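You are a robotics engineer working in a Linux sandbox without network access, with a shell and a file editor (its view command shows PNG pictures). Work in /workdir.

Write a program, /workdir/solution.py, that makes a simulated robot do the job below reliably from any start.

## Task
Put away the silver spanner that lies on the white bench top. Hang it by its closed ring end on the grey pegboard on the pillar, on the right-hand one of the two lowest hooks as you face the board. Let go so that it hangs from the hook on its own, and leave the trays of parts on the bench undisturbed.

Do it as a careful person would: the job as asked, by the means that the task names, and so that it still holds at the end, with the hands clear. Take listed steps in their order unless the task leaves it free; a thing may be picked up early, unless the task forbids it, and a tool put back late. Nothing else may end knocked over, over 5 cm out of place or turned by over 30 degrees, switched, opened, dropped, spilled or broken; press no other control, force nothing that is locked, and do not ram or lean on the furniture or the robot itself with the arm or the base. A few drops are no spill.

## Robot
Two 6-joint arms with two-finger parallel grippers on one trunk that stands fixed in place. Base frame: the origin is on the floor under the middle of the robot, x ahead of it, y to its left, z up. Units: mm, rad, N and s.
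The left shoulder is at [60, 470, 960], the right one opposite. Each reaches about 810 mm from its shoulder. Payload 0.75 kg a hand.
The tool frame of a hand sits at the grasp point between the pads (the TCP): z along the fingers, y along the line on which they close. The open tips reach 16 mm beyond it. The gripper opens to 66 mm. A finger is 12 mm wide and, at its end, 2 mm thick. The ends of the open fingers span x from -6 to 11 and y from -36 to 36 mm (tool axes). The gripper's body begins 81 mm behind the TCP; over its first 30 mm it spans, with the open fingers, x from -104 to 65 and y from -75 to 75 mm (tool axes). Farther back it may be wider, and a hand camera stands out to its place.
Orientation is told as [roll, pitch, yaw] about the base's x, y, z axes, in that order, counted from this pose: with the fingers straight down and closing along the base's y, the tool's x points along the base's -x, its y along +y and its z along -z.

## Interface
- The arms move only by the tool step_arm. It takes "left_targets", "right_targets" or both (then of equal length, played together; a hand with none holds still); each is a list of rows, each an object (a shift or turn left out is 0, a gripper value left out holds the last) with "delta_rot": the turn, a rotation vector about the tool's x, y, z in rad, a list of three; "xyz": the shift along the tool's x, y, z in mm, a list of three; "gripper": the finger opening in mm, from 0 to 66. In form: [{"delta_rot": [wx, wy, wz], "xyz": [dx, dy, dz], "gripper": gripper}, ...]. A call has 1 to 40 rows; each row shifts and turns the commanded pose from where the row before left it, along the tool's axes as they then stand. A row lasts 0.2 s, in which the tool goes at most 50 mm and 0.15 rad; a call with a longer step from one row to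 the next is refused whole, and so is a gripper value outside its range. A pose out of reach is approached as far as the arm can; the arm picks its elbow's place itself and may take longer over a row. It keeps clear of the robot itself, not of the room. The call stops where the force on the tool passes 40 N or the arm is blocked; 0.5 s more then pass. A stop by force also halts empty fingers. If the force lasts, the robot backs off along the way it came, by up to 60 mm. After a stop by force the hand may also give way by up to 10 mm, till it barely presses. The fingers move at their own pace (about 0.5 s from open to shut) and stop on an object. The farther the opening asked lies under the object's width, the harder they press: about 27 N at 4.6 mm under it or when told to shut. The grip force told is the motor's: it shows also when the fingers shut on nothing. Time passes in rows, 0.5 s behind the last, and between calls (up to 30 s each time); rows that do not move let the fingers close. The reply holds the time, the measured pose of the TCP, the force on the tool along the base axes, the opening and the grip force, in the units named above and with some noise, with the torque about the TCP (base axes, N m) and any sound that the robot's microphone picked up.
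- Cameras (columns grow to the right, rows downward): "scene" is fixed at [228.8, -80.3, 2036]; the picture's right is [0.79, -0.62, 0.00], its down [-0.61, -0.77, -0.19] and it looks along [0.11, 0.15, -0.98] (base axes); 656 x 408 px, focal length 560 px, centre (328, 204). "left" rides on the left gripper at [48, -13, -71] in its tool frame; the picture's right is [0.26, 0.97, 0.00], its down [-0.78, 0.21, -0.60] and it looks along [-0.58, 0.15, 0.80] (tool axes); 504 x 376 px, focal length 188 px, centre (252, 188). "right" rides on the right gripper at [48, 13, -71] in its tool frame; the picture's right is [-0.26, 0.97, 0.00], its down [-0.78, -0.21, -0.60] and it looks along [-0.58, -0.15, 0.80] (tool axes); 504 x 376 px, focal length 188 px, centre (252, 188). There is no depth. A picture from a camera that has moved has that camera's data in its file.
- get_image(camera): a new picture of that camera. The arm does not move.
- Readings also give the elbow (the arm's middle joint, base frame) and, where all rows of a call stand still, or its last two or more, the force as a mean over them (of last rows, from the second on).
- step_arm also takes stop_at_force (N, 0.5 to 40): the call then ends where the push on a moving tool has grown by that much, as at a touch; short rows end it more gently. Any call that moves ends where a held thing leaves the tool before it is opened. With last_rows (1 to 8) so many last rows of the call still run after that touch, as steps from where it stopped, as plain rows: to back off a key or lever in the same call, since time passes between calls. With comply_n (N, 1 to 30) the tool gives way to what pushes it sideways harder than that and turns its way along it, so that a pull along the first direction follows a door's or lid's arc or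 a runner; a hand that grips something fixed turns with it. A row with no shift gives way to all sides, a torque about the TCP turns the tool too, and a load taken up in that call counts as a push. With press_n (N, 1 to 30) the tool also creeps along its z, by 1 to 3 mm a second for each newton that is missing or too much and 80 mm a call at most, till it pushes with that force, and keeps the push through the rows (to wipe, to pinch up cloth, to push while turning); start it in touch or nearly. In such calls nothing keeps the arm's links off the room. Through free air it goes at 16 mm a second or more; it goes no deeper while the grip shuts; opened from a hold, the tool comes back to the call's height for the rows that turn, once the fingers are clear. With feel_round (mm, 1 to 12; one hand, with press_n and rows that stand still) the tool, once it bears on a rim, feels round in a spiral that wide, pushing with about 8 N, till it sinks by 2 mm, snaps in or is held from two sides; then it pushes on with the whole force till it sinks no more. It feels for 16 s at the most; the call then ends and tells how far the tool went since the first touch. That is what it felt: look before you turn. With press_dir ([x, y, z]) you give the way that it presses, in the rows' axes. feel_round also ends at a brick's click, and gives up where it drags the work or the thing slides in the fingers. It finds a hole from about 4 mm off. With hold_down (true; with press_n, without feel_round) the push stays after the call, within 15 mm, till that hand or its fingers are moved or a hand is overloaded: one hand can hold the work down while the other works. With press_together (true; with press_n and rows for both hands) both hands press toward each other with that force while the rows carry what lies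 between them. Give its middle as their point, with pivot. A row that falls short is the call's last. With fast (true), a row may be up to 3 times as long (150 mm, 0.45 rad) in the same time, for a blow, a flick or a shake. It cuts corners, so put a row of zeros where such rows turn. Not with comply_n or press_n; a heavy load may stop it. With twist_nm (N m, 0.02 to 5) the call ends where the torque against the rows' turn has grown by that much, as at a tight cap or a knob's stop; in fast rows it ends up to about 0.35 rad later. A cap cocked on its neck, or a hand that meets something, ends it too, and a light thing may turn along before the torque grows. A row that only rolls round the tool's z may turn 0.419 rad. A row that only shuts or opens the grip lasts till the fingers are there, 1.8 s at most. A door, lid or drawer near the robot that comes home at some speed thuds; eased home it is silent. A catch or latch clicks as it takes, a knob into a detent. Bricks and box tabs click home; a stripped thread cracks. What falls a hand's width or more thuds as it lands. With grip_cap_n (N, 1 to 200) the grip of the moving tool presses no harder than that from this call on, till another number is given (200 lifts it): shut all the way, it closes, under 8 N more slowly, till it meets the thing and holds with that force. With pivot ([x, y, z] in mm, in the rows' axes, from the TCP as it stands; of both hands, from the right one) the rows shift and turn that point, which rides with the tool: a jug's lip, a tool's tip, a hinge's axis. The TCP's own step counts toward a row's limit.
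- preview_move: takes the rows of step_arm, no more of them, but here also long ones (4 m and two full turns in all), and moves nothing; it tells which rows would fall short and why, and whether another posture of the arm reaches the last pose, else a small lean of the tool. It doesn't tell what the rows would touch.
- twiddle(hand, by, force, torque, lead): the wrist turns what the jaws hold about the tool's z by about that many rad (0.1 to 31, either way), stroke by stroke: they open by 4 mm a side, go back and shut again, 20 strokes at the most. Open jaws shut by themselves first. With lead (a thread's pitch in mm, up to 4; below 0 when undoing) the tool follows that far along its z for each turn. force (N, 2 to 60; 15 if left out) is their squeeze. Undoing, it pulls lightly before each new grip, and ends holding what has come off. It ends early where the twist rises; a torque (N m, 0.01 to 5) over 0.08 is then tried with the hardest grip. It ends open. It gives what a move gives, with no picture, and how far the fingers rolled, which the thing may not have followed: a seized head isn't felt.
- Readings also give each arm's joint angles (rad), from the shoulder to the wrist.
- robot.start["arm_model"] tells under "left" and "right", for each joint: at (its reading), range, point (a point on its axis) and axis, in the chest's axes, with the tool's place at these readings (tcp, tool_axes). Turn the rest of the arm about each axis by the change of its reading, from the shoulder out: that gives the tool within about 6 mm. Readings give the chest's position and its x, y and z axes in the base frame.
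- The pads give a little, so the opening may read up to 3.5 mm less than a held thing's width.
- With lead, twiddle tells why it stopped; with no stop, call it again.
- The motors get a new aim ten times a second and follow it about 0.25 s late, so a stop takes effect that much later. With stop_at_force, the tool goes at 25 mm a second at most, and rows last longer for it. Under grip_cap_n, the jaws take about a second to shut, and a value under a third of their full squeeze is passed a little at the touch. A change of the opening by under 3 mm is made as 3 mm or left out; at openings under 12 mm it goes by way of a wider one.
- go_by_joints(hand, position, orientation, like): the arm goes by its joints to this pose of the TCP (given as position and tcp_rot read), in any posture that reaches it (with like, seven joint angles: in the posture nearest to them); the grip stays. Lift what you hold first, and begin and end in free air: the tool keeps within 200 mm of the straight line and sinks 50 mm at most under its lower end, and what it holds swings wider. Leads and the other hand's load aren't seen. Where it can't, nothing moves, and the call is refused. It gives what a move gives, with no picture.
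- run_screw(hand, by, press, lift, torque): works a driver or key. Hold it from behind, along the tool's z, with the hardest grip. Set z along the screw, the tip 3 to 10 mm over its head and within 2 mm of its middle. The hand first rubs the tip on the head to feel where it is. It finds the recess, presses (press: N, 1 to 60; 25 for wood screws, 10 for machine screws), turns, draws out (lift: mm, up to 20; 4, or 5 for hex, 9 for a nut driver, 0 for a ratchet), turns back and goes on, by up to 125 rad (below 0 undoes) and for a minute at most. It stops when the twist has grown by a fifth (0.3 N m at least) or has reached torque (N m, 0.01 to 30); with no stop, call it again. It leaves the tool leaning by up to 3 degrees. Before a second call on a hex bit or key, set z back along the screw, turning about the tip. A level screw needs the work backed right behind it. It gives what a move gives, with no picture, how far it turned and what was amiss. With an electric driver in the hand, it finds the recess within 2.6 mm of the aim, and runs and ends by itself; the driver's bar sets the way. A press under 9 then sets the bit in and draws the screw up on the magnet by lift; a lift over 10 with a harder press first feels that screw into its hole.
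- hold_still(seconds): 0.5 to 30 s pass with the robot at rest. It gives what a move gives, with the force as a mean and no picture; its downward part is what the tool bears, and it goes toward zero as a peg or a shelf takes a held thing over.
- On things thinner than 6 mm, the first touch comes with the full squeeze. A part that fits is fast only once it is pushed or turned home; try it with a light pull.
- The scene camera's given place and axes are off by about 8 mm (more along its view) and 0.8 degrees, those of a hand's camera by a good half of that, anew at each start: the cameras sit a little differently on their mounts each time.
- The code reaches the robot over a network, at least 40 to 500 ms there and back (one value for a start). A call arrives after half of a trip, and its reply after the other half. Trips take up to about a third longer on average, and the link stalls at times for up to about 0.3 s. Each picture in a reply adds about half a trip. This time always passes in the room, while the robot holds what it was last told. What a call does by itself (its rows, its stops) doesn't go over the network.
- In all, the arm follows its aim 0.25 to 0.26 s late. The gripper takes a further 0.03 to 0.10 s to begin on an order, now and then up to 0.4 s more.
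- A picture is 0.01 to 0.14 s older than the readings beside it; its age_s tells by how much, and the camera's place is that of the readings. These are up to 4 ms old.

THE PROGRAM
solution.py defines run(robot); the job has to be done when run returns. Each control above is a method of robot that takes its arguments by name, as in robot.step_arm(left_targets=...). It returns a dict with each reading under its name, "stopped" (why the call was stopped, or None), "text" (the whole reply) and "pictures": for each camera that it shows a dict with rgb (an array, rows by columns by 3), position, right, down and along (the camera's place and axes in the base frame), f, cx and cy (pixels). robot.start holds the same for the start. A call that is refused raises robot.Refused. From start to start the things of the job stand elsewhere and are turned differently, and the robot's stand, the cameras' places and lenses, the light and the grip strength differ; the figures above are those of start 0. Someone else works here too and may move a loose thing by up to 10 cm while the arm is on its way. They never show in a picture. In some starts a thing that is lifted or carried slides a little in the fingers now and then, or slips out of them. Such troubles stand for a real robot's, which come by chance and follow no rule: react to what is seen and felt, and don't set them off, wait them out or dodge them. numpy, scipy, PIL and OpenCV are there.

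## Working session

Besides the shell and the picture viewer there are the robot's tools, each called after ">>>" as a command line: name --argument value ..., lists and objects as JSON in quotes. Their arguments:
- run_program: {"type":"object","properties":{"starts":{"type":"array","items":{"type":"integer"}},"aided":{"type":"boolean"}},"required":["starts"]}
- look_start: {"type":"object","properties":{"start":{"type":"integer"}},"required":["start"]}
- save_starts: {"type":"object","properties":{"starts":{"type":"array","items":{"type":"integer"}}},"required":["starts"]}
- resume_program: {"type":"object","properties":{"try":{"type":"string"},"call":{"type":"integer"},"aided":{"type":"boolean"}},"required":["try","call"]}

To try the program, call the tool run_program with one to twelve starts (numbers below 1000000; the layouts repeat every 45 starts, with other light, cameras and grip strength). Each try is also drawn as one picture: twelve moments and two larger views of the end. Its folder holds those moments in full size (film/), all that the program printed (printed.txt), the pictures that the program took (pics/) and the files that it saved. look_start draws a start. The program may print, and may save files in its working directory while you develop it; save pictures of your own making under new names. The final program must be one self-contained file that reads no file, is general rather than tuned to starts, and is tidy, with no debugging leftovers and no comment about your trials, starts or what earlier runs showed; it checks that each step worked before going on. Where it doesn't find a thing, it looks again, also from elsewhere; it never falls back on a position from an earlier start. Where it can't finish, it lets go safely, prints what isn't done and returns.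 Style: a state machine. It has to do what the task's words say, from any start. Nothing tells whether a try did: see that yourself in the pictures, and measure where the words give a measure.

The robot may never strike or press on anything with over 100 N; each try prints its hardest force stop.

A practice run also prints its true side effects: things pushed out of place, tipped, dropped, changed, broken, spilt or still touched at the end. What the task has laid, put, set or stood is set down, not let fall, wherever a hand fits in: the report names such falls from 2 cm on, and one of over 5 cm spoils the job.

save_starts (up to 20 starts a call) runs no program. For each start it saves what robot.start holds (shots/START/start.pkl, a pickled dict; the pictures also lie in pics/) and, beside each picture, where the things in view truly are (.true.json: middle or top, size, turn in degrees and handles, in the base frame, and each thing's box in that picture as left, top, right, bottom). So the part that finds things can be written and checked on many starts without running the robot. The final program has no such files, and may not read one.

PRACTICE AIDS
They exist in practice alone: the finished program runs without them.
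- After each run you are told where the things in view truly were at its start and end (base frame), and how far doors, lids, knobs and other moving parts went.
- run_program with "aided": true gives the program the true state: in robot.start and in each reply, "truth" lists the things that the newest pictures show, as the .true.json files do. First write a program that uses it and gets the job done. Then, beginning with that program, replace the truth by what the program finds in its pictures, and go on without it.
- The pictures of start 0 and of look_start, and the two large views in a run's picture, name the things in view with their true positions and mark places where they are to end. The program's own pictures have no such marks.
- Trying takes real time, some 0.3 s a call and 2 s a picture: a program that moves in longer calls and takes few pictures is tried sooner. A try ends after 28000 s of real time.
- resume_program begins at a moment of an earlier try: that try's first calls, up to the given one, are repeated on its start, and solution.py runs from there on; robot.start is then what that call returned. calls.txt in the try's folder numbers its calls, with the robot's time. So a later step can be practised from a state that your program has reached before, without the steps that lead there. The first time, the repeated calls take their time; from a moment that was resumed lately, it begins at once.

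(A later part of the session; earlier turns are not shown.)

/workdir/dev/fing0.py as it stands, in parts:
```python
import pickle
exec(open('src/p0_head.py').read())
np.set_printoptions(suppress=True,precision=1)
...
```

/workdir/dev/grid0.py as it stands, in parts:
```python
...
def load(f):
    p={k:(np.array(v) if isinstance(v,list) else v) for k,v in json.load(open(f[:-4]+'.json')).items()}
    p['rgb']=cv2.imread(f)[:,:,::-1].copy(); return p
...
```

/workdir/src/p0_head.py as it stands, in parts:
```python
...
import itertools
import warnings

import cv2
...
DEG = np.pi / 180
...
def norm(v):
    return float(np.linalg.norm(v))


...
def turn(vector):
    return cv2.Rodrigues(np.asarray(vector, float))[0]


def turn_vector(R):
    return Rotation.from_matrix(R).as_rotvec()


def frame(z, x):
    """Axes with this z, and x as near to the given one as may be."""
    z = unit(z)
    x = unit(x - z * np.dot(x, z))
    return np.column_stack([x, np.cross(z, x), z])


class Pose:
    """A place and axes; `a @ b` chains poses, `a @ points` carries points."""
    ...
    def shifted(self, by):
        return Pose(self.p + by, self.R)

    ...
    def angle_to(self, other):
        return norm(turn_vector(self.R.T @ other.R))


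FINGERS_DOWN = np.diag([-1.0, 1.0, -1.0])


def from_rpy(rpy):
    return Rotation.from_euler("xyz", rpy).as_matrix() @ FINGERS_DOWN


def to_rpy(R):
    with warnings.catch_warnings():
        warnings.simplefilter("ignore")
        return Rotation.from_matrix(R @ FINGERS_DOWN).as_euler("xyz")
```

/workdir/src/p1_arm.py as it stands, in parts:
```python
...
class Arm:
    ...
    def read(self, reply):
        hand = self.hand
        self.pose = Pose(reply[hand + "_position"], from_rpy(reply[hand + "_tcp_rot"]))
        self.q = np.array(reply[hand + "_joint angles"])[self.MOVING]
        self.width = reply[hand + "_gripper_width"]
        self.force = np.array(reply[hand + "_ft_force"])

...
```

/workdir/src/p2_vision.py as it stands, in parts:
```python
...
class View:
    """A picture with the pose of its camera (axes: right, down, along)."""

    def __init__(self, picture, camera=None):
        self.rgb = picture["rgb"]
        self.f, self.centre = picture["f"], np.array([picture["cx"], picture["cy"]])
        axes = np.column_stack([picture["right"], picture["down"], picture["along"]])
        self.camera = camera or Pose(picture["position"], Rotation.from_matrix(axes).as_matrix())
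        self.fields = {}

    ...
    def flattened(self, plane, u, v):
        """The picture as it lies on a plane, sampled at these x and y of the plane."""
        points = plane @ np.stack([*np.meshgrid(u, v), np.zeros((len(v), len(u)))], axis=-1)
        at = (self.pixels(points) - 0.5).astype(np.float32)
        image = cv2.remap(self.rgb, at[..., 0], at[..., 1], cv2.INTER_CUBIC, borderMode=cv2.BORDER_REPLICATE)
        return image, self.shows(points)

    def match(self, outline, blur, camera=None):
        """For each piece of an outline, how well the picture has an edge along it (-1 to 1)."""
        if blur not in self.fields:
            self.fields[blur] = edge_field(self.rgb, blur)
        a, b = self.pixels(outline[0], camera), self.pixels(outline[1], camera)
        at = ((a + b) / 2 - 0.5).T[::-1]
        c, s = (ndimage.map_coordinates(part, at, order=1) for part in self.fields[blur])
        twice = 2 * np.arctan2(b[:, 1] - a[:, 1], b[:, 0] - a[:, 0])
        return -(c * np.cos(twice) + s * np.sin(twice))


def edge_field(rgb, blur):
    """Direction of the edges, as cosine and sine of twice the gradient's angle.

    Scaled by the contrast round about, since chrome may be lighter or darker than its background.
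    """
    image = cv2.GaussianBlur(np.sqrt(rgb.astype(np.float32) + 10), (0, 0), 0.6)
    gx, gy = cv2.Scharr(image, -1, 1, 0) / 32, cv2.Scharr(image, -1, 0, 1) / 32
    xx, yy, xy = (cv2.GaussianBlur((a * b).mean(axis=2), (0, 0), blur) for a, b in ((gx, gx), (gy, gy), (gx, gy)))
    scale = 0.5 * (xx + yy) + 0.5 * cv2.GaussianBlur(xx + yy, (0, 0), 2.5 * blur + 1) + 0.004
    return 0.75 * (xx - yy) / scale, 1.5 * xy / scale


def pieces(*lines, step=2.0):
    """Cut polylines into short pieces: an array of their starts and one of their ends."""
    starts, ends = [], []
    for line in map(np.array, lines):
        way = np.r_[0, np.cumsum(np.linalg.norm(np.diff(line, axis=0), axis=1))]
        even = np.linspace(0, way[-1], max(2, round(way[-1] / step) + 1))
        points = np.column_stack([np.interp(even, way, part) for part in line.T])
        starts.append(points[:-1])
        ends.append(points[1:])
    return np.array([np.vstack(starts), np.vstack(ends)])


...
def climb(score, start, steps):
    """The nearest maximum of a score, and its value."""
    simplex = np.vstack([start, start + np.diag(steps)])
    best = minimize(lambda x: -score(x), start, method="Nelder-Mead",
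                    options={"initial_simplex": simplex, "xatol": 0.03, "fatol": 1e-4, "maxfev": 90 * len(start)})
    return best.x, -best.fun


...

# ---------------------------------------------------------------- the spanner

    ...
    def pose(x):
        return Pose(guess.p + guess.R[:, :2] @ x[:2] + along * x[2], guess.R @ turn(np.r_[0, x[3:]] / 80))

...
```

View /workdir/runs/008_start16/film.png

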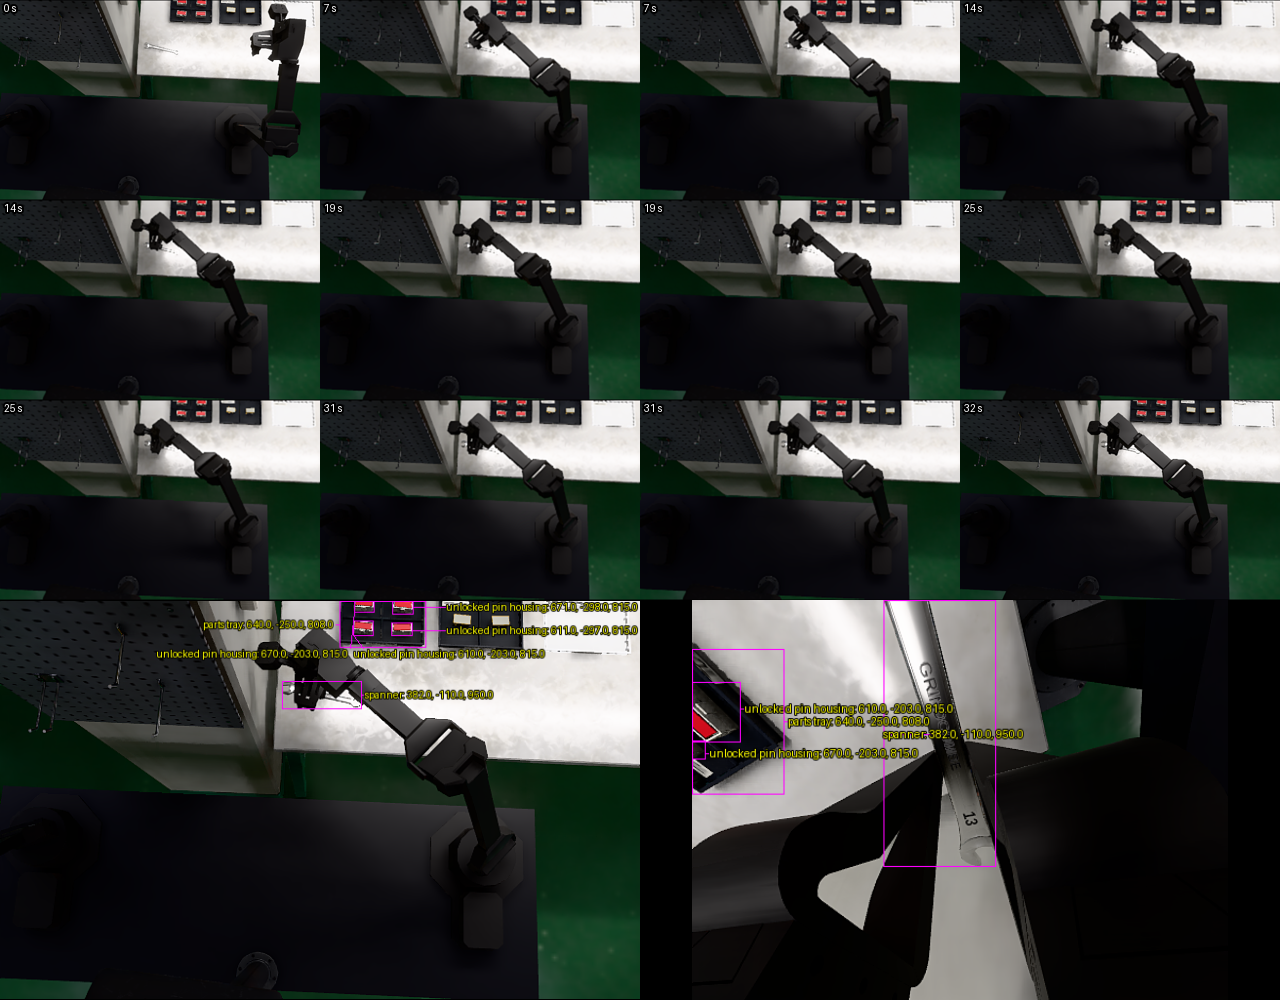

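```bash
cd /workdir; python3 - <<'E'
import re
s=open('src/p0_head.py').read()
s=s.replace('''        return norm(turn_vector(self.R.T @ other.R))

''','''        return norm(turn_vector(self.R.T @ other.R))

    def gap(self, other, lever):
        """Shift and turn from another pose to this one, the turn as a way at the end of a lever."""
        return np.r_[self.p - other.p, lever * turn_vector(self.R @ other.R.T)]

    def nudged(self, by, lever):
        """Shifted and turned along its own axes, the turn given as a way at the end of a lever."""
        return self @ Pose(by[:3], turn(by[3:] / lever))

''',1)
s=s.replace('''FINGERS_DOWN = np.diag([-1.0, 1.0, -1.0])


def from_rpy(rpy):
    return Rotation.from_euler("xyz", rpy).as_matrix() @ FINGERS_DOWN


def to_rpy(R):
    with warnings.catch_warnings():
        warnings.simplefilter("ignore")
        return Rotation.from_matrix(R @ FINGERS_DOWN).as_euler("xyz")
''','''def from_rpy(rpy):
    return Rotation.from_euler("xyz", rpy).as_matrix() @ np.diag([-1.0, 1.0, -1.0])
''').replace('import warnings\n','')
open('src/p0_head.py','w').write(s)
E
git init -q . 2>/dev/null; printf 'runs/\nshots/\npics/\nv/\nstart0/\n*.pkl\n' > .gitignore
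mv src/p1_arm.py dev/old_arm.py; mv src/p2_vision.py dev/old_vision.py
cat > src/p1_vision.py <<'E'
# ---------------------------------------------------------------- pictures and outlines

def camera_of(picture):
    axes = np.column_stack([picture["right"], picture["down"], picture["along"]])
    return Pose(picture["position"], Rotation.from_matrix(axes).as_matrix())


class View:
    """A picture with the pose of its camera (axes: right, down, along)."""

    def __init__(self, picture, camera=None):
        self.rgb = picture["rgb"]
        self.f, self.centre = picture["f"], np.array([picture["cx"], picture["cy"]])
        self.camera = camera or camera_of(picture)
        self.fields = {}

    def pixels(self, points, camera=None):
        camera = camera or self.camera
        local = (points - camera.p) @ camera.R
        return self.centre + self.f * local[..., :2] / np.maximum(local[..., 2:], 1.0)

    def rays(self, pixels, camera=None):
        local = (pixels - self.centre) / self.f
        return np.column_stack([local, np.ones(len(local))]) @ (camera or self.camera).R.T

    def shows(self, points, margin=3):
        at = self.pixels(points)
        return np.all((at > margin) & (at < 2 * self.centre - margin), axis=-1)

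    def flattened(self, plane, u, v):
        """The picture as it lies on a plane, sampled at these x and y of the plane."""
        points = plane @ np.stack([*np.meshgrid(u, v), np.zeros((len(v), len(u)))], axis=-1)
        at = (self.pixels(points) - 0.5).astype(np.float32)
        image = cv2.remap(self.rgb, at[..., 0], at[..., 1], cv2.INTER_CUBIC, borderMode=cv2.BORDER_REPLICATE)
        return image, self.shows(points)

    def match(self, outline, blur, camera=None):
        """For each piece of an outline, how well the picture has an edge along it (-1 to 1)."""
        if blur not in self.fields:
            self.fields[blur] = edge_field(self.rgb, blur)
        a, b = self.pixels(outline[0], camera), self.pixels(outline[1], camera)
        at = ((a + b) / 2 - 0.5).T[::-1]
        c, s = (ndimage.map_coordinates(part, at, order=1) for part in self.fields[blur])
        twice = 2 * np.arctan2(b[:, 1] - a[:, 1], b[:, 0] - a[:, 0])
        return -(c * np.cos(twice) + s * np.sin(twice))


def edge_field(rgb, blur):
    """Direction of the edges, as cosine and sine of twice the gradient's angle.

    Scaled by the contrast round about, since chrome may be lighter or darker than its background.
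    """
    image = cv2.GaussianBlur(np.sqrt(rgb.astype(np.float32) + 10), (0, 0), 0.6)
    gx, gy = cv2.Scharr(image, -1, 1, 0) / 32, cv2.Scharr(image, -1, 0, 1) / 32
    xx, yy, xy = (cv2.GaussianBlur((a * b).mean(axis=2), (0, 0), blur) for a, b in ((gx, gx), (gy, gy), (gx, gy)))
    scale = 0.5 * (xx + yy) + 0.5 * cv2.GaussianBlur(xx + yy, (0, 0), 2.5 * blur + 1) + 0.004
    return 0.75 * (xx - yy) / scale, 1.5 * xy / scale


def pieces(*lines, step=2.0):
    """Cut polylines into short pieces: an array of their starts and one of their ends."""
    starts, ends = [], []
    for line in map(np.array, lines):
        way = np.r_[0, np.cumsum(np.linalg.norm(np.diff(line, axis=0), axis=1))]
        even = np.linspace(0, way[-1], max(2, round(way[-1] / step) + 1))
        points = np.column_stack([np.interp(even, way, part) for part in line.T])
        starts.append(points[:-1])
        ends.append(points[1:])
    return np.array([np.vstack(starts), np.vstack(ends)])


def arc(x, radius, begin=0, end=360, z=0.0):
    angle = np.linspace(begin, end, 37) * DEG
    return np.column_stack([x + radius * np.cos(angle), radius * np.sin(angle), np.full(37, z)])


def climb(score, start, steps):
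    """The nearest maximum of a score, and its value."""
    simplex = np.vstack([start, start + np.diag(steps)])
    best = minimize(lambda x: -score(x), start, method="Nelder-Mead",
                    options={"initial_simplex": simplex, "xatol": 0.03, "fatol": 1e-4, "maxfev": 90 * len(start)})
    return best.x, -best.fun


# The ends of the open fingers as the hand's camera sees them, in the tool frame.
FINGER_END = np.array([[-11.4, 35.7, -18], [-0.35, 33, 16.6], [9.4, 33.3, 16.6], [13.8, 45.3, -7]])
FINGER_EDGES = pieces(FINGER_END, FINGER_END * [1, -1, 1], step=1.5)


def true_mount(view, mount):
    """Where a hand's camera sits in the tool frame, by where it sees the open fingers."""
    def score(shift, blur):
        return view.match(FINGER_EDGES, blur, mount.shifted(shift)).mean()

    shift = max(map(np.array, itertools.product(range(-12, 13, 2), range(-12, 13, 2), (-6.0, 0.0, 6.0))),
                key=lambda shift: score(shift, 2.0))
    for blur in (2.0, 0.8):
        shift, _ = climb(lambda shift: score(shift, blur), shift, np.full(3, blur))
    return mount.shifted(shift)


E
python3 - <<'E'
s=open('/workdir/dev/old_vision.py').read()
open('/workdir/src/p2_spanner.py','w').write(s[s.index('# ---------------------------------------------------------------- the spanner'):])
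E
cat > src/p3_board.py <<'E'
# ---------------------------------------------------------------- the pegboard

# Its frame has the base's axes and lies in its face, at the hole in its lower right corner.
PITCH = 25.0


def dark_spots(rgb):
    """Pixels at the middles of small dark spots."""
    grey = np.log(cv2.cvtColor(rgb, cv2.COLOR_RGB2GRAY).astype(np.float32) + 8)
    strength = 0
    for size in (1.2, 2.0, 3.2):
        soft = cv2.GaussianBlur(grey, (0, 0), size)
        xx, yy, xy = (cv2.Sobel(soft, -1, i, j) / 4 for i, j in ((2, 0), (0, 2), (1, 1)))
        strength = np.maximum(strength, size ** 2 * np.sqrt(np.maximum(xx * yy - xy ** 2, 0)) * (xx > 0))
    s = cv2.GaussianBlur(strength, (0, 0), 1.0)
    v, u = np.add(np.nonzero(((s == ndimage.maximum_filter(s, 7)) & (s > 0.05))[3:-3, 3:-3]), 3)

    def peak(before, after):
        return (after - before) / (2 * (2 * s[v, u] - after - before) + 1e-9)

    return np.column_stack([u + peak(s[v, u - 1], s[v, u + 1]), v + peak(s[v - 1, u], s[v + 1, u])]) + 0.5


def match_holes(view, spots, camera, slack, reach=np.inf):
    """The spots that lie within `slack` mm of a hole, among other such spots, and those holes."""
    rays = view.rays(spots, camera)
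    hits = camera.p - rays * camera.p[0] / np.maximum(rays[:, :1], 0.05)
    holes = np.round(hits / PITCH) * PITCH
    near = (np.linalg.norm(hits - holes, axis=1) < slack) & (np.linalg.norm(holes, axis=1) < reach)
    spots, holes = spots[near], holes[near]
    company = cKDTree(np.unique(holes, axis=0)).query_ball_point(holes, 1.5 * PITCH, return_length=True) >= 4
    return spots[company], holes[company]


def fit_holes(view, spots, guess, stages):
    """The camera's pose before the board and the holes that it sees, or None if they are too few."""
    camera = guess
    for slack, reach in stages:
        seen, holes = match_holes(view, spots, camera, slack, reach)
        if len(holes) < 8:
            return None

        def misses(x):
            moved = camera.nudged(x, 200)
            return np.r_[(view.pixels(holes, moved) - seen).ravel(), moved.gap(guess, 10)[3:]]

        camera = camera.nudged(least_squares(misses, np.zeros(6), loss="soft_l1", f_scale=0.5).x, 200)
    return camera, holes


def find_holes(view):
    """As fit_holes, from the camera's rough axes alone; the frame then lies at any one of the holes."""
    spots = dark_spots(view.rgb)
    rays = view.rays(spots)
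    ahead = rays[:, 0] > 0.25 * np.linalg.norm(rays, axis=1)
    spots, slopes = spots[ahead], rays[ahead] / rays[ahead, :1]
    if len(spots) < 30:
        return None
    tree = cKDTree(slopes)
    step = np.median(tree.query(slopes, 5)[0][:, 1:], axis=1)
    square = np.array(list(itertools.product([0], (-1, 0, 1), (-1, 0, 1))))
    uneven = tree.query(slopes[:, None] + step[:, None, None] * square)[0].max(axis=1) / step
    stages = [(7, 40), (6, 60), (5, 90), (4, 140), (4, 220), (3, 400), (3, 600)]
    fits = [fit_holes(view, spots, Pose(-slopes[i] * PITCH / step[i], view.camera.R), stages)
            for i in np.argsort(uneven)[:4]]
    return max((fit for fit in fits if fit and len(fit[1]) >= 40), key=lambda fit: len(fit[1]), default=None)


E
cat > dev/lib.py <<'E'
import pickle,json,glob,time,sys
for _f in sorted(glob.glob('/workdir/src/p[0-9]*.py')): exec(compile(open(_f).read(),_f,'exec'))
np.set_printoptions(suppress=True,precision=2,linewidth=200)
def start(s): return pickle.load(open(f'/workdir/shots/{s}/start.pkl','rb'))
def truth(s): return json.load(open(f'/workdir/shots/{s}/pics/000_scene.true.json'))['things']
def log(run): return pickle.load(open(f'/workdir/runs/{run}/log.pkl','rb'))
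def draw(view,outlines,centre=None,size=None,zoom=3,camera=None,g=.7,text='',px=()):
    im=(255*(view.rgb[:,:,::-1]/255.)**g).astype(np.uint8)
    if centre is None: centre=view.centre; size=2*view.centre
    size=np.broadcast_to(size,2)
    o=np.array(centre)-size/2
    M=np.array([[zoom,0,-zoom*(o[0]-.5)-.5],[0,zoom,-zoom*(o[1]-.5)-.5]])
    im=cv2.warpAffine(im,M,tuple((size*zoom).astype(int)),flags=cv2.INTER_CUBIC)
    for k,ol in enumerate(outlines):
        pts=(ol[0]+ol[1])/2 if ol.ndim==3 else ol
        for q in (view.pixels(pts,camera)-o)*zoom:
            if np.abs(q).max()<5000: cv2.circle(im,(int(q[0]),int(q[1])),1 if zoom>1.5 or ol.ndim==2 else 0,[(0,0,255),(0,255,255),(255,128,0)][k%3],-1)
    for q in px:
        q=(q-o)*zoom; cv2.circle(im,(int(q[0]),int(q[1])),3,(0,255,0),1)
    cv2.putText(im,text,(3,14),0,.45,(255,0,255),1)
    return im
def sheet(ims,cols,out='/workdir/v/m.png'):
    H=max(i.shape[0] for i in ims);W=max(i.shape[1] for i in ims)
    ims=[np.pad(i,((0,H-i.shape[0]),(0,W-i.shape[1]),(0,0))) for i in ims]
    while len(ims)%cols: ims.append(np.zeros((H,W,3),np.uint8))
    cv2.imwrite(out,np.vstack([np.hstack(ims[i:i+cols]) for i in range(0,len(ims),cols)]))
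E
cat > dev/t_b.py <<'E'
exec(open('dev/lib.py').read())
ims=[]
for run in ('007_start28','008_start0','008_start11','008_start19'):
    for k,e in enumerate([e for e in log(run) if e['tag']=='board']):
        v=View(e['pic']); t=time.time(); f=find_holes(v); t=time.time()-t
        if f is None: print(run,k,None); continue
        cam,h=f; 
        print(run,k,len(h),len(np.unique(h,axis=0)),cam.p,(turn_vector(cam.R@v.camera.R.T)/DEG),np.ptp(h,axis=0)/25,round(t,2))
        if k in(0,2,3): ims.append(draw(v,[h],zoom=1,camera=cam))
sheet(ims,3)
E
python3 dev/t_b.py
```

```text
007_start28 0 197 197 [-278.44  -19.3   -40.08] [ 0.12 -3.64 -2.91] [ 0. 15. 18.] 0.18
007_start28 1 122 122 [-203.65   29.16  162.65] [ 0.95 -3.39  0.81] [ 0. 15. 11.] 0.17
007_start28 2 62 62 [-223.08   60.15   -0.84] [ 0.96 -3.2  -1.25] [ 0.  8. 12.] 0.19
007_start28 3 174 174 [-246.37   44.99  176.25] [ 0.33 -3.93 -2.65] [ 0. 14. 15.] 0.17
007_start28 4 176 176 [-242.96   33.83  111.02] [ 0.26 -3.97 -1.12] [ 0. 15. 16.] 0.18
007_start28 5 144 144 [-240.91   24.34    0.39] [ 0.27 -3.97 -1.  ] [ 0. 12. 19.] 0.18
007_start28 6 133 133 [-250.46   24.33   49.48] [ 0.17 -3.69 -2.66] [ 0. 12. 15.] 0.18
008_start0 0 171 171 [-263.82   87.45  124.53] [4.31 1.94 2.88] [ 0. 13. 15.] 0.18
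008_start0 1 108 108 [-199.46   28.34  222.86] [ 3.41  1.33 -2.64] [ 0. 13.  9.] 0.16
008_start0 2 77 76 [-215.78   68.78  165.08] [ 3.45 -0.39  1.42] [ 0. 10. 12.] 0.2
008_start0 3 155 155 [-232.39  -19.79  -86.53] [4.18 2.84 2.21] [ 0. 15. 12.] 0.22
008_start0 4 160 160 [-233.62  -36.06   -4.57] [ 4.34  1.83 -0.35] [ 0. 17. 14.] 0.18
008_start0 5 145 145 [-235.16  101.36  -86.44] [4.35 1.55 0.4 ] [ 0. 13. 16.] 0.18
008_start0 6 136 136 [-232.45    9.56  110.98] [4.41 1.74 2.37] [ 0. 18. 12.] 0.19
008_start11 0 184 184 [-266.48  109.13 -120.73] [ 4.31  0.42 -0.7 ] [ 0. 15. 16.] 0.19
008_start11 1 115 115 [-205.37 -173.33  227.62] [ 2.78 -0.79 -3.31] [ 0. 15. 10.] 0.17
008_start11 2 69 69 [-215.09   64.1    -8.08] [ 4.37 -1.57 -1.48] [ 0.  8. 12.] 0.17
008_start11 3 158 158 [-236.03  -24.02  -57.07] [ 3.94  1.19 -1.15] [ 0. 15. 13.] 0.19
008_start11 4 170 170 [-238.47 -138.7   -74.04] [ 3.84  0.01 -1.81] [ 0. 15. 15.] 0.17
008_start11 5 136 136 [-235.7    98.14  -81.88] [ 3.92 -0.73 -2.61] [ 0. 12. 17.] 0.18
008_start11 6 134 134 [-237.46   32.04  -56.32] [ 4.33  0.39 -0.95] [ 0. 14. 13.] 0.19
008_start19 0 205 205 [-272.33  111.74  185.52] [-4.48 -6.29 -3.98] [ 0. 15. 19.] 0.19
008_start19 1 131 131 [-197.76   67.01   58.87] [-1.76 -4.91  4.04] [ 0. 15. 12.] 0.2
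008_start19 2 73 73 [-210.67   98.48  126.06] [-3.45 -3.96 -1.82] [ 0.  8. 14.] 0.22
008_start19 3 187 187 [-242.61   53.19  173.88] [-3.53 -7.65 -3.32] [ 0. 15. 16.] 0.18
008_start19 4 180 180 [-234.64   43.12   64.41] [-3.81 -5.85  0.26] [ 0. 15. 16.] 0.19
008_start19 5 148 148 [-233.73   78.9   -80.69] [-3.79 -6.05  0.78] [ 0. 12. 19.] 0.18
008_start19 6 140 140 [-240.69   61.59   73.39] [-4.12 -6.56 -3.39] [ 0. 13. 16.] 0.19
```

View /workdir/v/m.png

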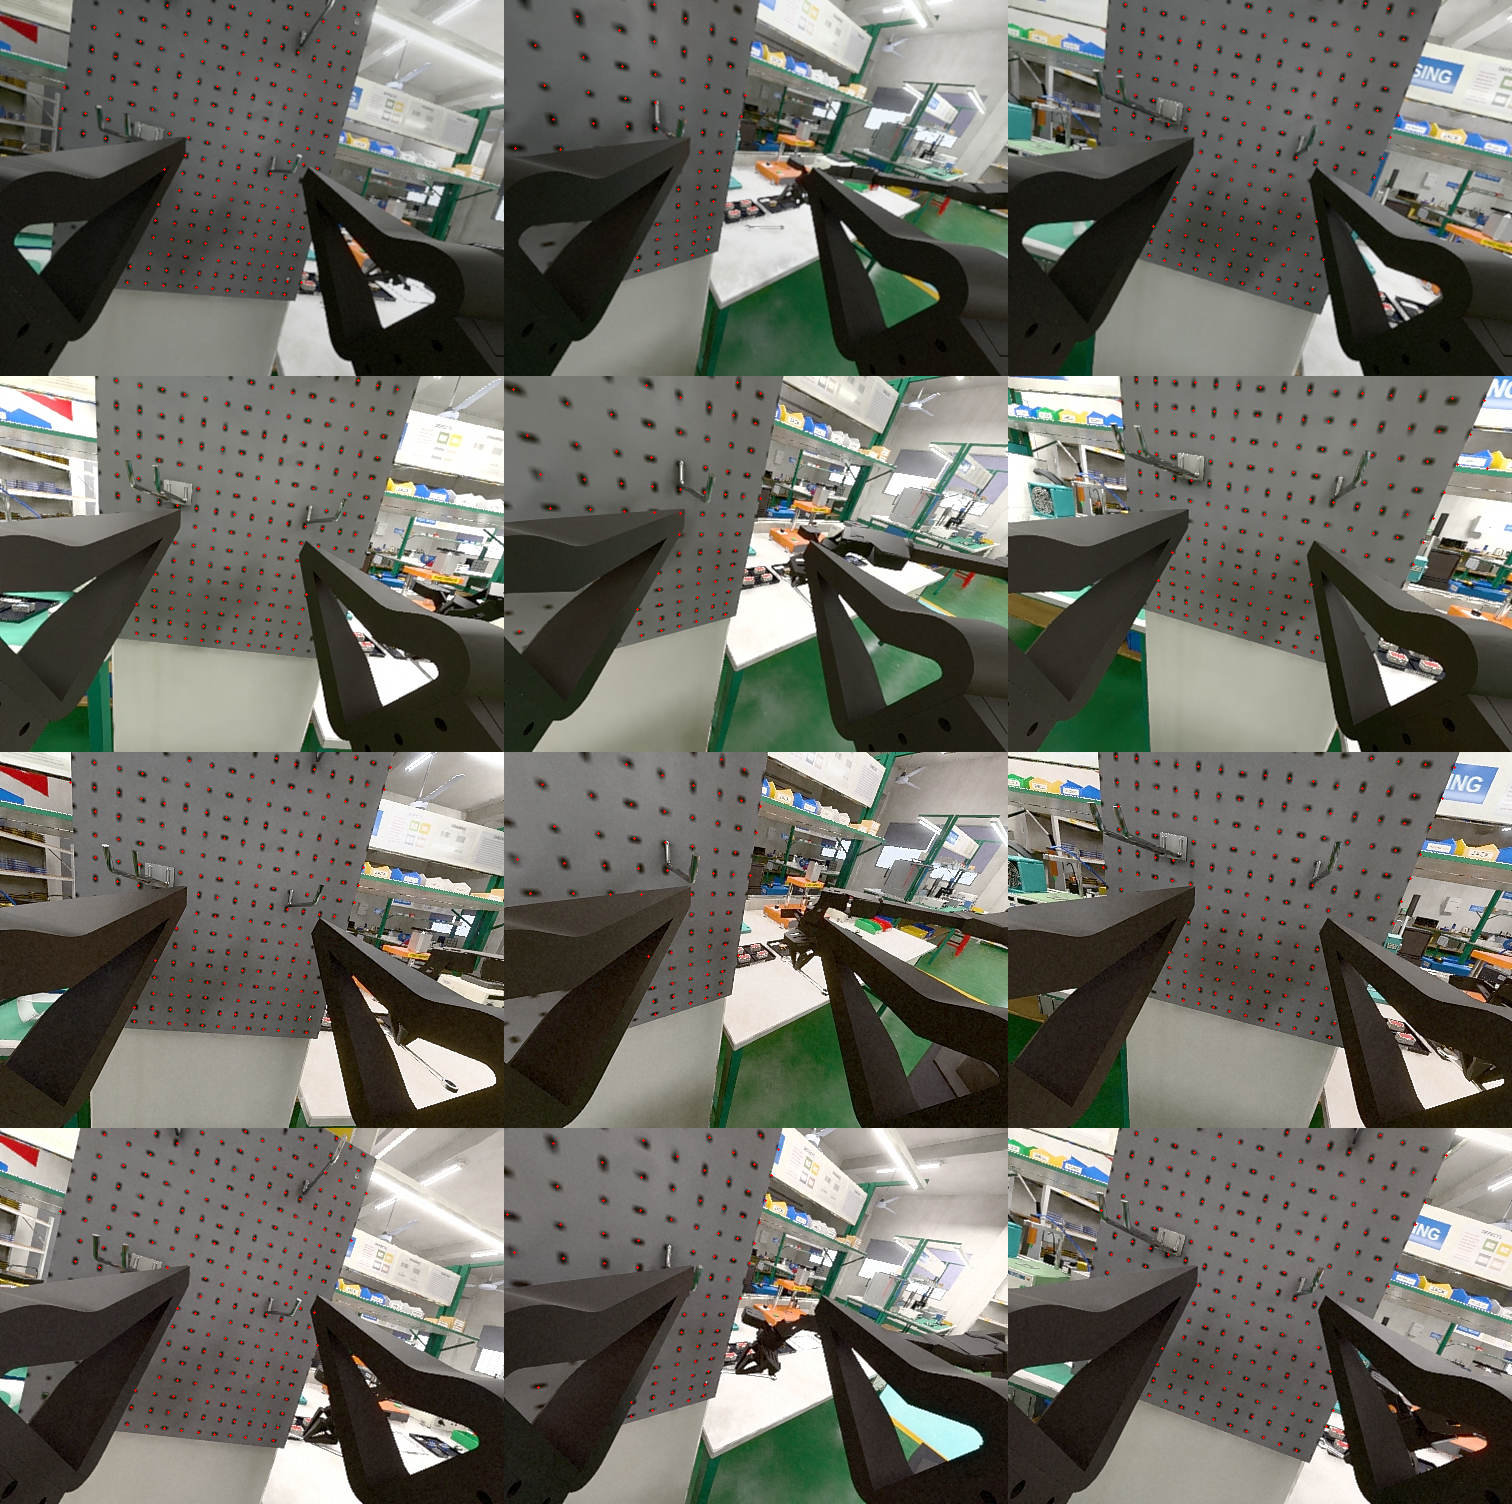

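```bash
cd /workdir; cat >> src/p3_board.py <<'E'
def on_plain_ground(view, camera, holes):
    """Those of the holes that have an even surface all round, unlike spots at the board's edge."""
    around = holes[:, None] + np.array(list(itertools.product([0], (-8, 8), (-8, 8))))
    at = np.moveaxis(view.pixels(around, camera) - 0.5, -1, 0)[::-1]
    grey = ndimage.map_coordinates(view.rgb.mean(axis=2) + 5, at, order=1)
    return holes[grey.max(axis=1) < 1.3 * grey.min(axis=1)]


def hole_range(holes):
    """Lowest and highest y and z of the columns and rows that have several holes."""
    holes = np.unique(holes, axis=0)
    filled = [[line for line in set(part) if np.sum(part == line) >= 4] or [0.0] for part in holes.T]
    return np.array([min(lines) for lines in filled]), np.array([max(lines) for lines in filled])


# A hook's wire from the hole that holds it: down the board, out along the rod, and up the tip.
HOOK = np.array([[-4.0, 0, 0], [-5, 0, -20], [-82, 0, -15], [-92, 0, 3]])
HOOK_AXIS = pieces(HOOK[:2], HOOK[1:3], HOOK[2:], step=3.0)
WIRE_RADIUS = 2.5


def hook_score(views, root, blur=0.8):
    """How well the sides of a hook's wire show, with its root at this pose."""
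    axis = root @ HOOK_AXIS
    total = weight = 0
    for view in views:
        sight = axis[0] - view.camera.p
        across = np.cross(axis[1] - axis[0], sight)
        length = np.linalg.norm(across, axis=1)
        seen = length / np.sum(sight ** 2, axis=1) * view.shows(axis[0])
        for side in (WIRE_RADIUS, -WIRE_RADIUS):
            total += view.match(axis + side * across / length[:, None], blur) @ seen
            weight += seen.sum()
    return total / (weight + 0.02)


E
cat > dev/t_h.py <<'E'
exec(open('dev/lib.py').read())
ims=[]
for run in ('007_start28','008_start0','008_start11','008_start19'):
    vs=[];hs=[]
    for k,e in enumerate([e for e in log(run) if e['tag']=='board']):
        v=View(e['pic']); cam,h=find_holes(v); h=on_plain_ground(v,cam,h); lo,hi=hole_range(h)
        c=e['hook']+[54,-75,14.5-225]
        print(run,k,len(h),(hi-lo)/25,v.camera.p-(cam.p-lo)-c)
        if k in(0,3,4,5): vs.append(View(e['pic'],cam.shifted(-lo)))
    t=time.time()
    for sub in (vs,vs[:1]):
        S=[(hook_score(sub,Pose([0,25*i,25*j])),i,j) for i in range(14) for j in range(20)]
        print([(round(s,2),i,j) for s,i,j in sorted(S)[::-1][:7]],time.time()-t)
    r=Pose([0,75,225])
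    x,val=climb(lambda x:hook_score(vs,r.nudged(x,90)),np.zeros(6),np.ones(6)); print(x,val,r.nudged(x,90)@HOOK[3]-r.p)
    for v in vs: ims.append(draw(v,[r@HOOK_AXIS],centre=v.pixels(r@HOOK[1:3].mean(0)),size=90,zoom=4))
sheet(ims,4)
E
python3 dev/t_h.py
```

```text
007_start28 0 173 [ 0. 13. 17.] [10.74 11.4  -7.92]
007_start28 1 103 [ 0. 13. 10.] [  3.95   6.04 -10.55]
007_start28 2 51 [ 0.  4. 11.] [10.58 11.15 -7.36]
007_start28 3 144 [ 0. 13. 14.] [11.17 12.31 -8.95]
007_start28 4 151 [ 0. 13. 14.] [ 8.86  9.47 -8.12]
007_start28 5 113 [ 0. 10. 14.] [ 6.01  6.66 13.71]
007_start28 6 110 [ 0. 11. 13.] [12.36 11.47 -8.48]
[(np.float64(0.51), 10, 16), (np.float64(0.35), 3, 9), (np.float64(0.29), 3, 15), (np.float64(0.26), 2, 18), (np.float64(0.25), 3, 16), (np.float64(0.21), 2, 0), (np.float64(0.18), 1, 19)] 0.19683527946472168
[(np.float64(0.53), 3, 16), (np.float64(0.47), 3, 9), (np.float64(0.46), 2, 18), (np.float64(0.22), 10, 2), (np.float64(0.2), 13, 7), (np.float64(0.2), 9, 5), (np.float64(0.19), 12, 7)] 0.2323746681213379
[ 1.73 -0.38  1.8  -1.93 -1.75 -0.78] 0.3824231765544833 [-90.3    0.46   2.99]
008_start0 0 151 [ 0. 13. 14.] [-3.98  4.95  2.17]
008_start0 1 103 [ 0. 13.  8.] [-0.64  6.86  2.94]
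008_start0 2 61 [ 0.  5. 11.] [1.78 3.52 3.02]
008_start0 3 124 [ 0. 12. 12.] [-5.31  2.99  2.93]
008_start0 4 141 [ 0. 13. 13.] [-1.28  4.16  9.27]
008_start0 5 124 [ 0. 11. 14.] [-0.54  3.94 -1.06]
008_start0 6 112 [ 0. 12. 11.] [-3.75  2.74  3.32]
[(np.float64(0.5), 3, 9), (np.float64(0.13), 1, 0), (np.float64(0.13), 13, 12), (np.float64(0.12), 0, 16), (np.float64(0.12), 12, 7), (np.float64(0.11), 0, 0), (np.float64(0.11), 1, 15)] 0.19925713539123535
[(np.float64(0.53), 3, 9), (np.float64(0.18), 1, 2), (np.float64(0.17), 0, 0), (np.float64(0.16), 2, 4), (np.float64(0.16), 0, 8), (np.float64(0.13), 13, 0), (np.float64(0.12), 0, 7)] 0.2390286922454834
[-1.28  0.04  0.81 -2.53 -1.11 -1.12] 0.5247650617414013 [-93.3    1.26   2.66]
008_start11 0 160 [ 0. 13. 15.] [ 0.68  8.07 -1.87]
008_start11 1 97 [ 0. 13.  9.] [3.17 6.73 0.88]
008_start11 2 55 [ 0.  4. 11.] [ 4.69 10.5   0.08]
008_start11 3 126 [ 0. 13. 12.] [ 0.23  5.72 -1.33]
008_start11 4 147 [ 0. 13. 14.] [2.77 6.   1.04]
008_start11 5 113 [ 0. 10. 14.] [ 0.6   7.56 -1.82]
008_start11 6 111 [ 0. 12. 12.] [  1.36 -17.54  -1.28]
[(np.float64(0.55), 3, 9), (np.float64(0.46), 3, 16), (np.float64(0.17), 4, 15), (np.float64(0.15), 10, 16), (np.float64(0.12), 5, 15), (np.float64(0.11), 12, 5), (np.float64(0.11), 10, 9)] 0.19662022590637207
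[(np.float64(0.58), 3, 9), (np.float64(0.46), 3, 16), (np.float64(0.17), 1, 8), (np.float64(0.17), 10, 4), (np.float64(0.17), 4, 15), (np.float64(0.13), 12, 0), (np.float64(0.13), 13, 4)] 0.23598623275756836
[ 0.26 -0.5   0.57  0.88 -1.07 -0.89] 0.5656361508921484 [-91.76   0.38   2.48]
008_start19 0 178 [ 0. 13. 18.] [ 2.43  0.66 -8.02]
008_start19 1 104 [ 0. 13. 10.] [-1.94 -4.71 -4.77]
008_start19 2 56 [ 0.  5. 12.] [-3.03  0.52 -7.36]
008_start19 3 153 [ 0. 13. 15.] [ 6.01  1.51 -7.48]
008_start19 4 152 [ 0. 13. 14.] [ -0.86  -2.02 -11.51]
008_start19 5 117 [ 0. 10. 14.] [-2.87  0.5  18.59]
008_start19 6 112 [ 0. 11. 14.] [ 4.59  1.71 -8.29]
[(np.float64(0.35), 10, 16), (np.float64(0.35), 3, 9), (np.float64(0.31), 3, 15), (np.float64(0.3), 3, 16), (np.float64(0.25), 2, 18), (np.float64(0.16), 13, 12), (np.float64(0.15), 0, 19)] 0.19670534133911133
[(np.float64(0.5), 3, 9), (np.float64(0.46), 3, 16), (np.float64(0.28), 2, 18), (np.float64(0.28), 10, 16), (np.float64(0.28), 9, 2), (np.float64(0.22), 8, 7), (np.float64(0.22), 0, 18)] 0.23257708549499512
[-1.26  0.06  1.7  -2.3  -2.25 -0.78] 0.37173236753236016 [-93.3    0.9    2.39]
```

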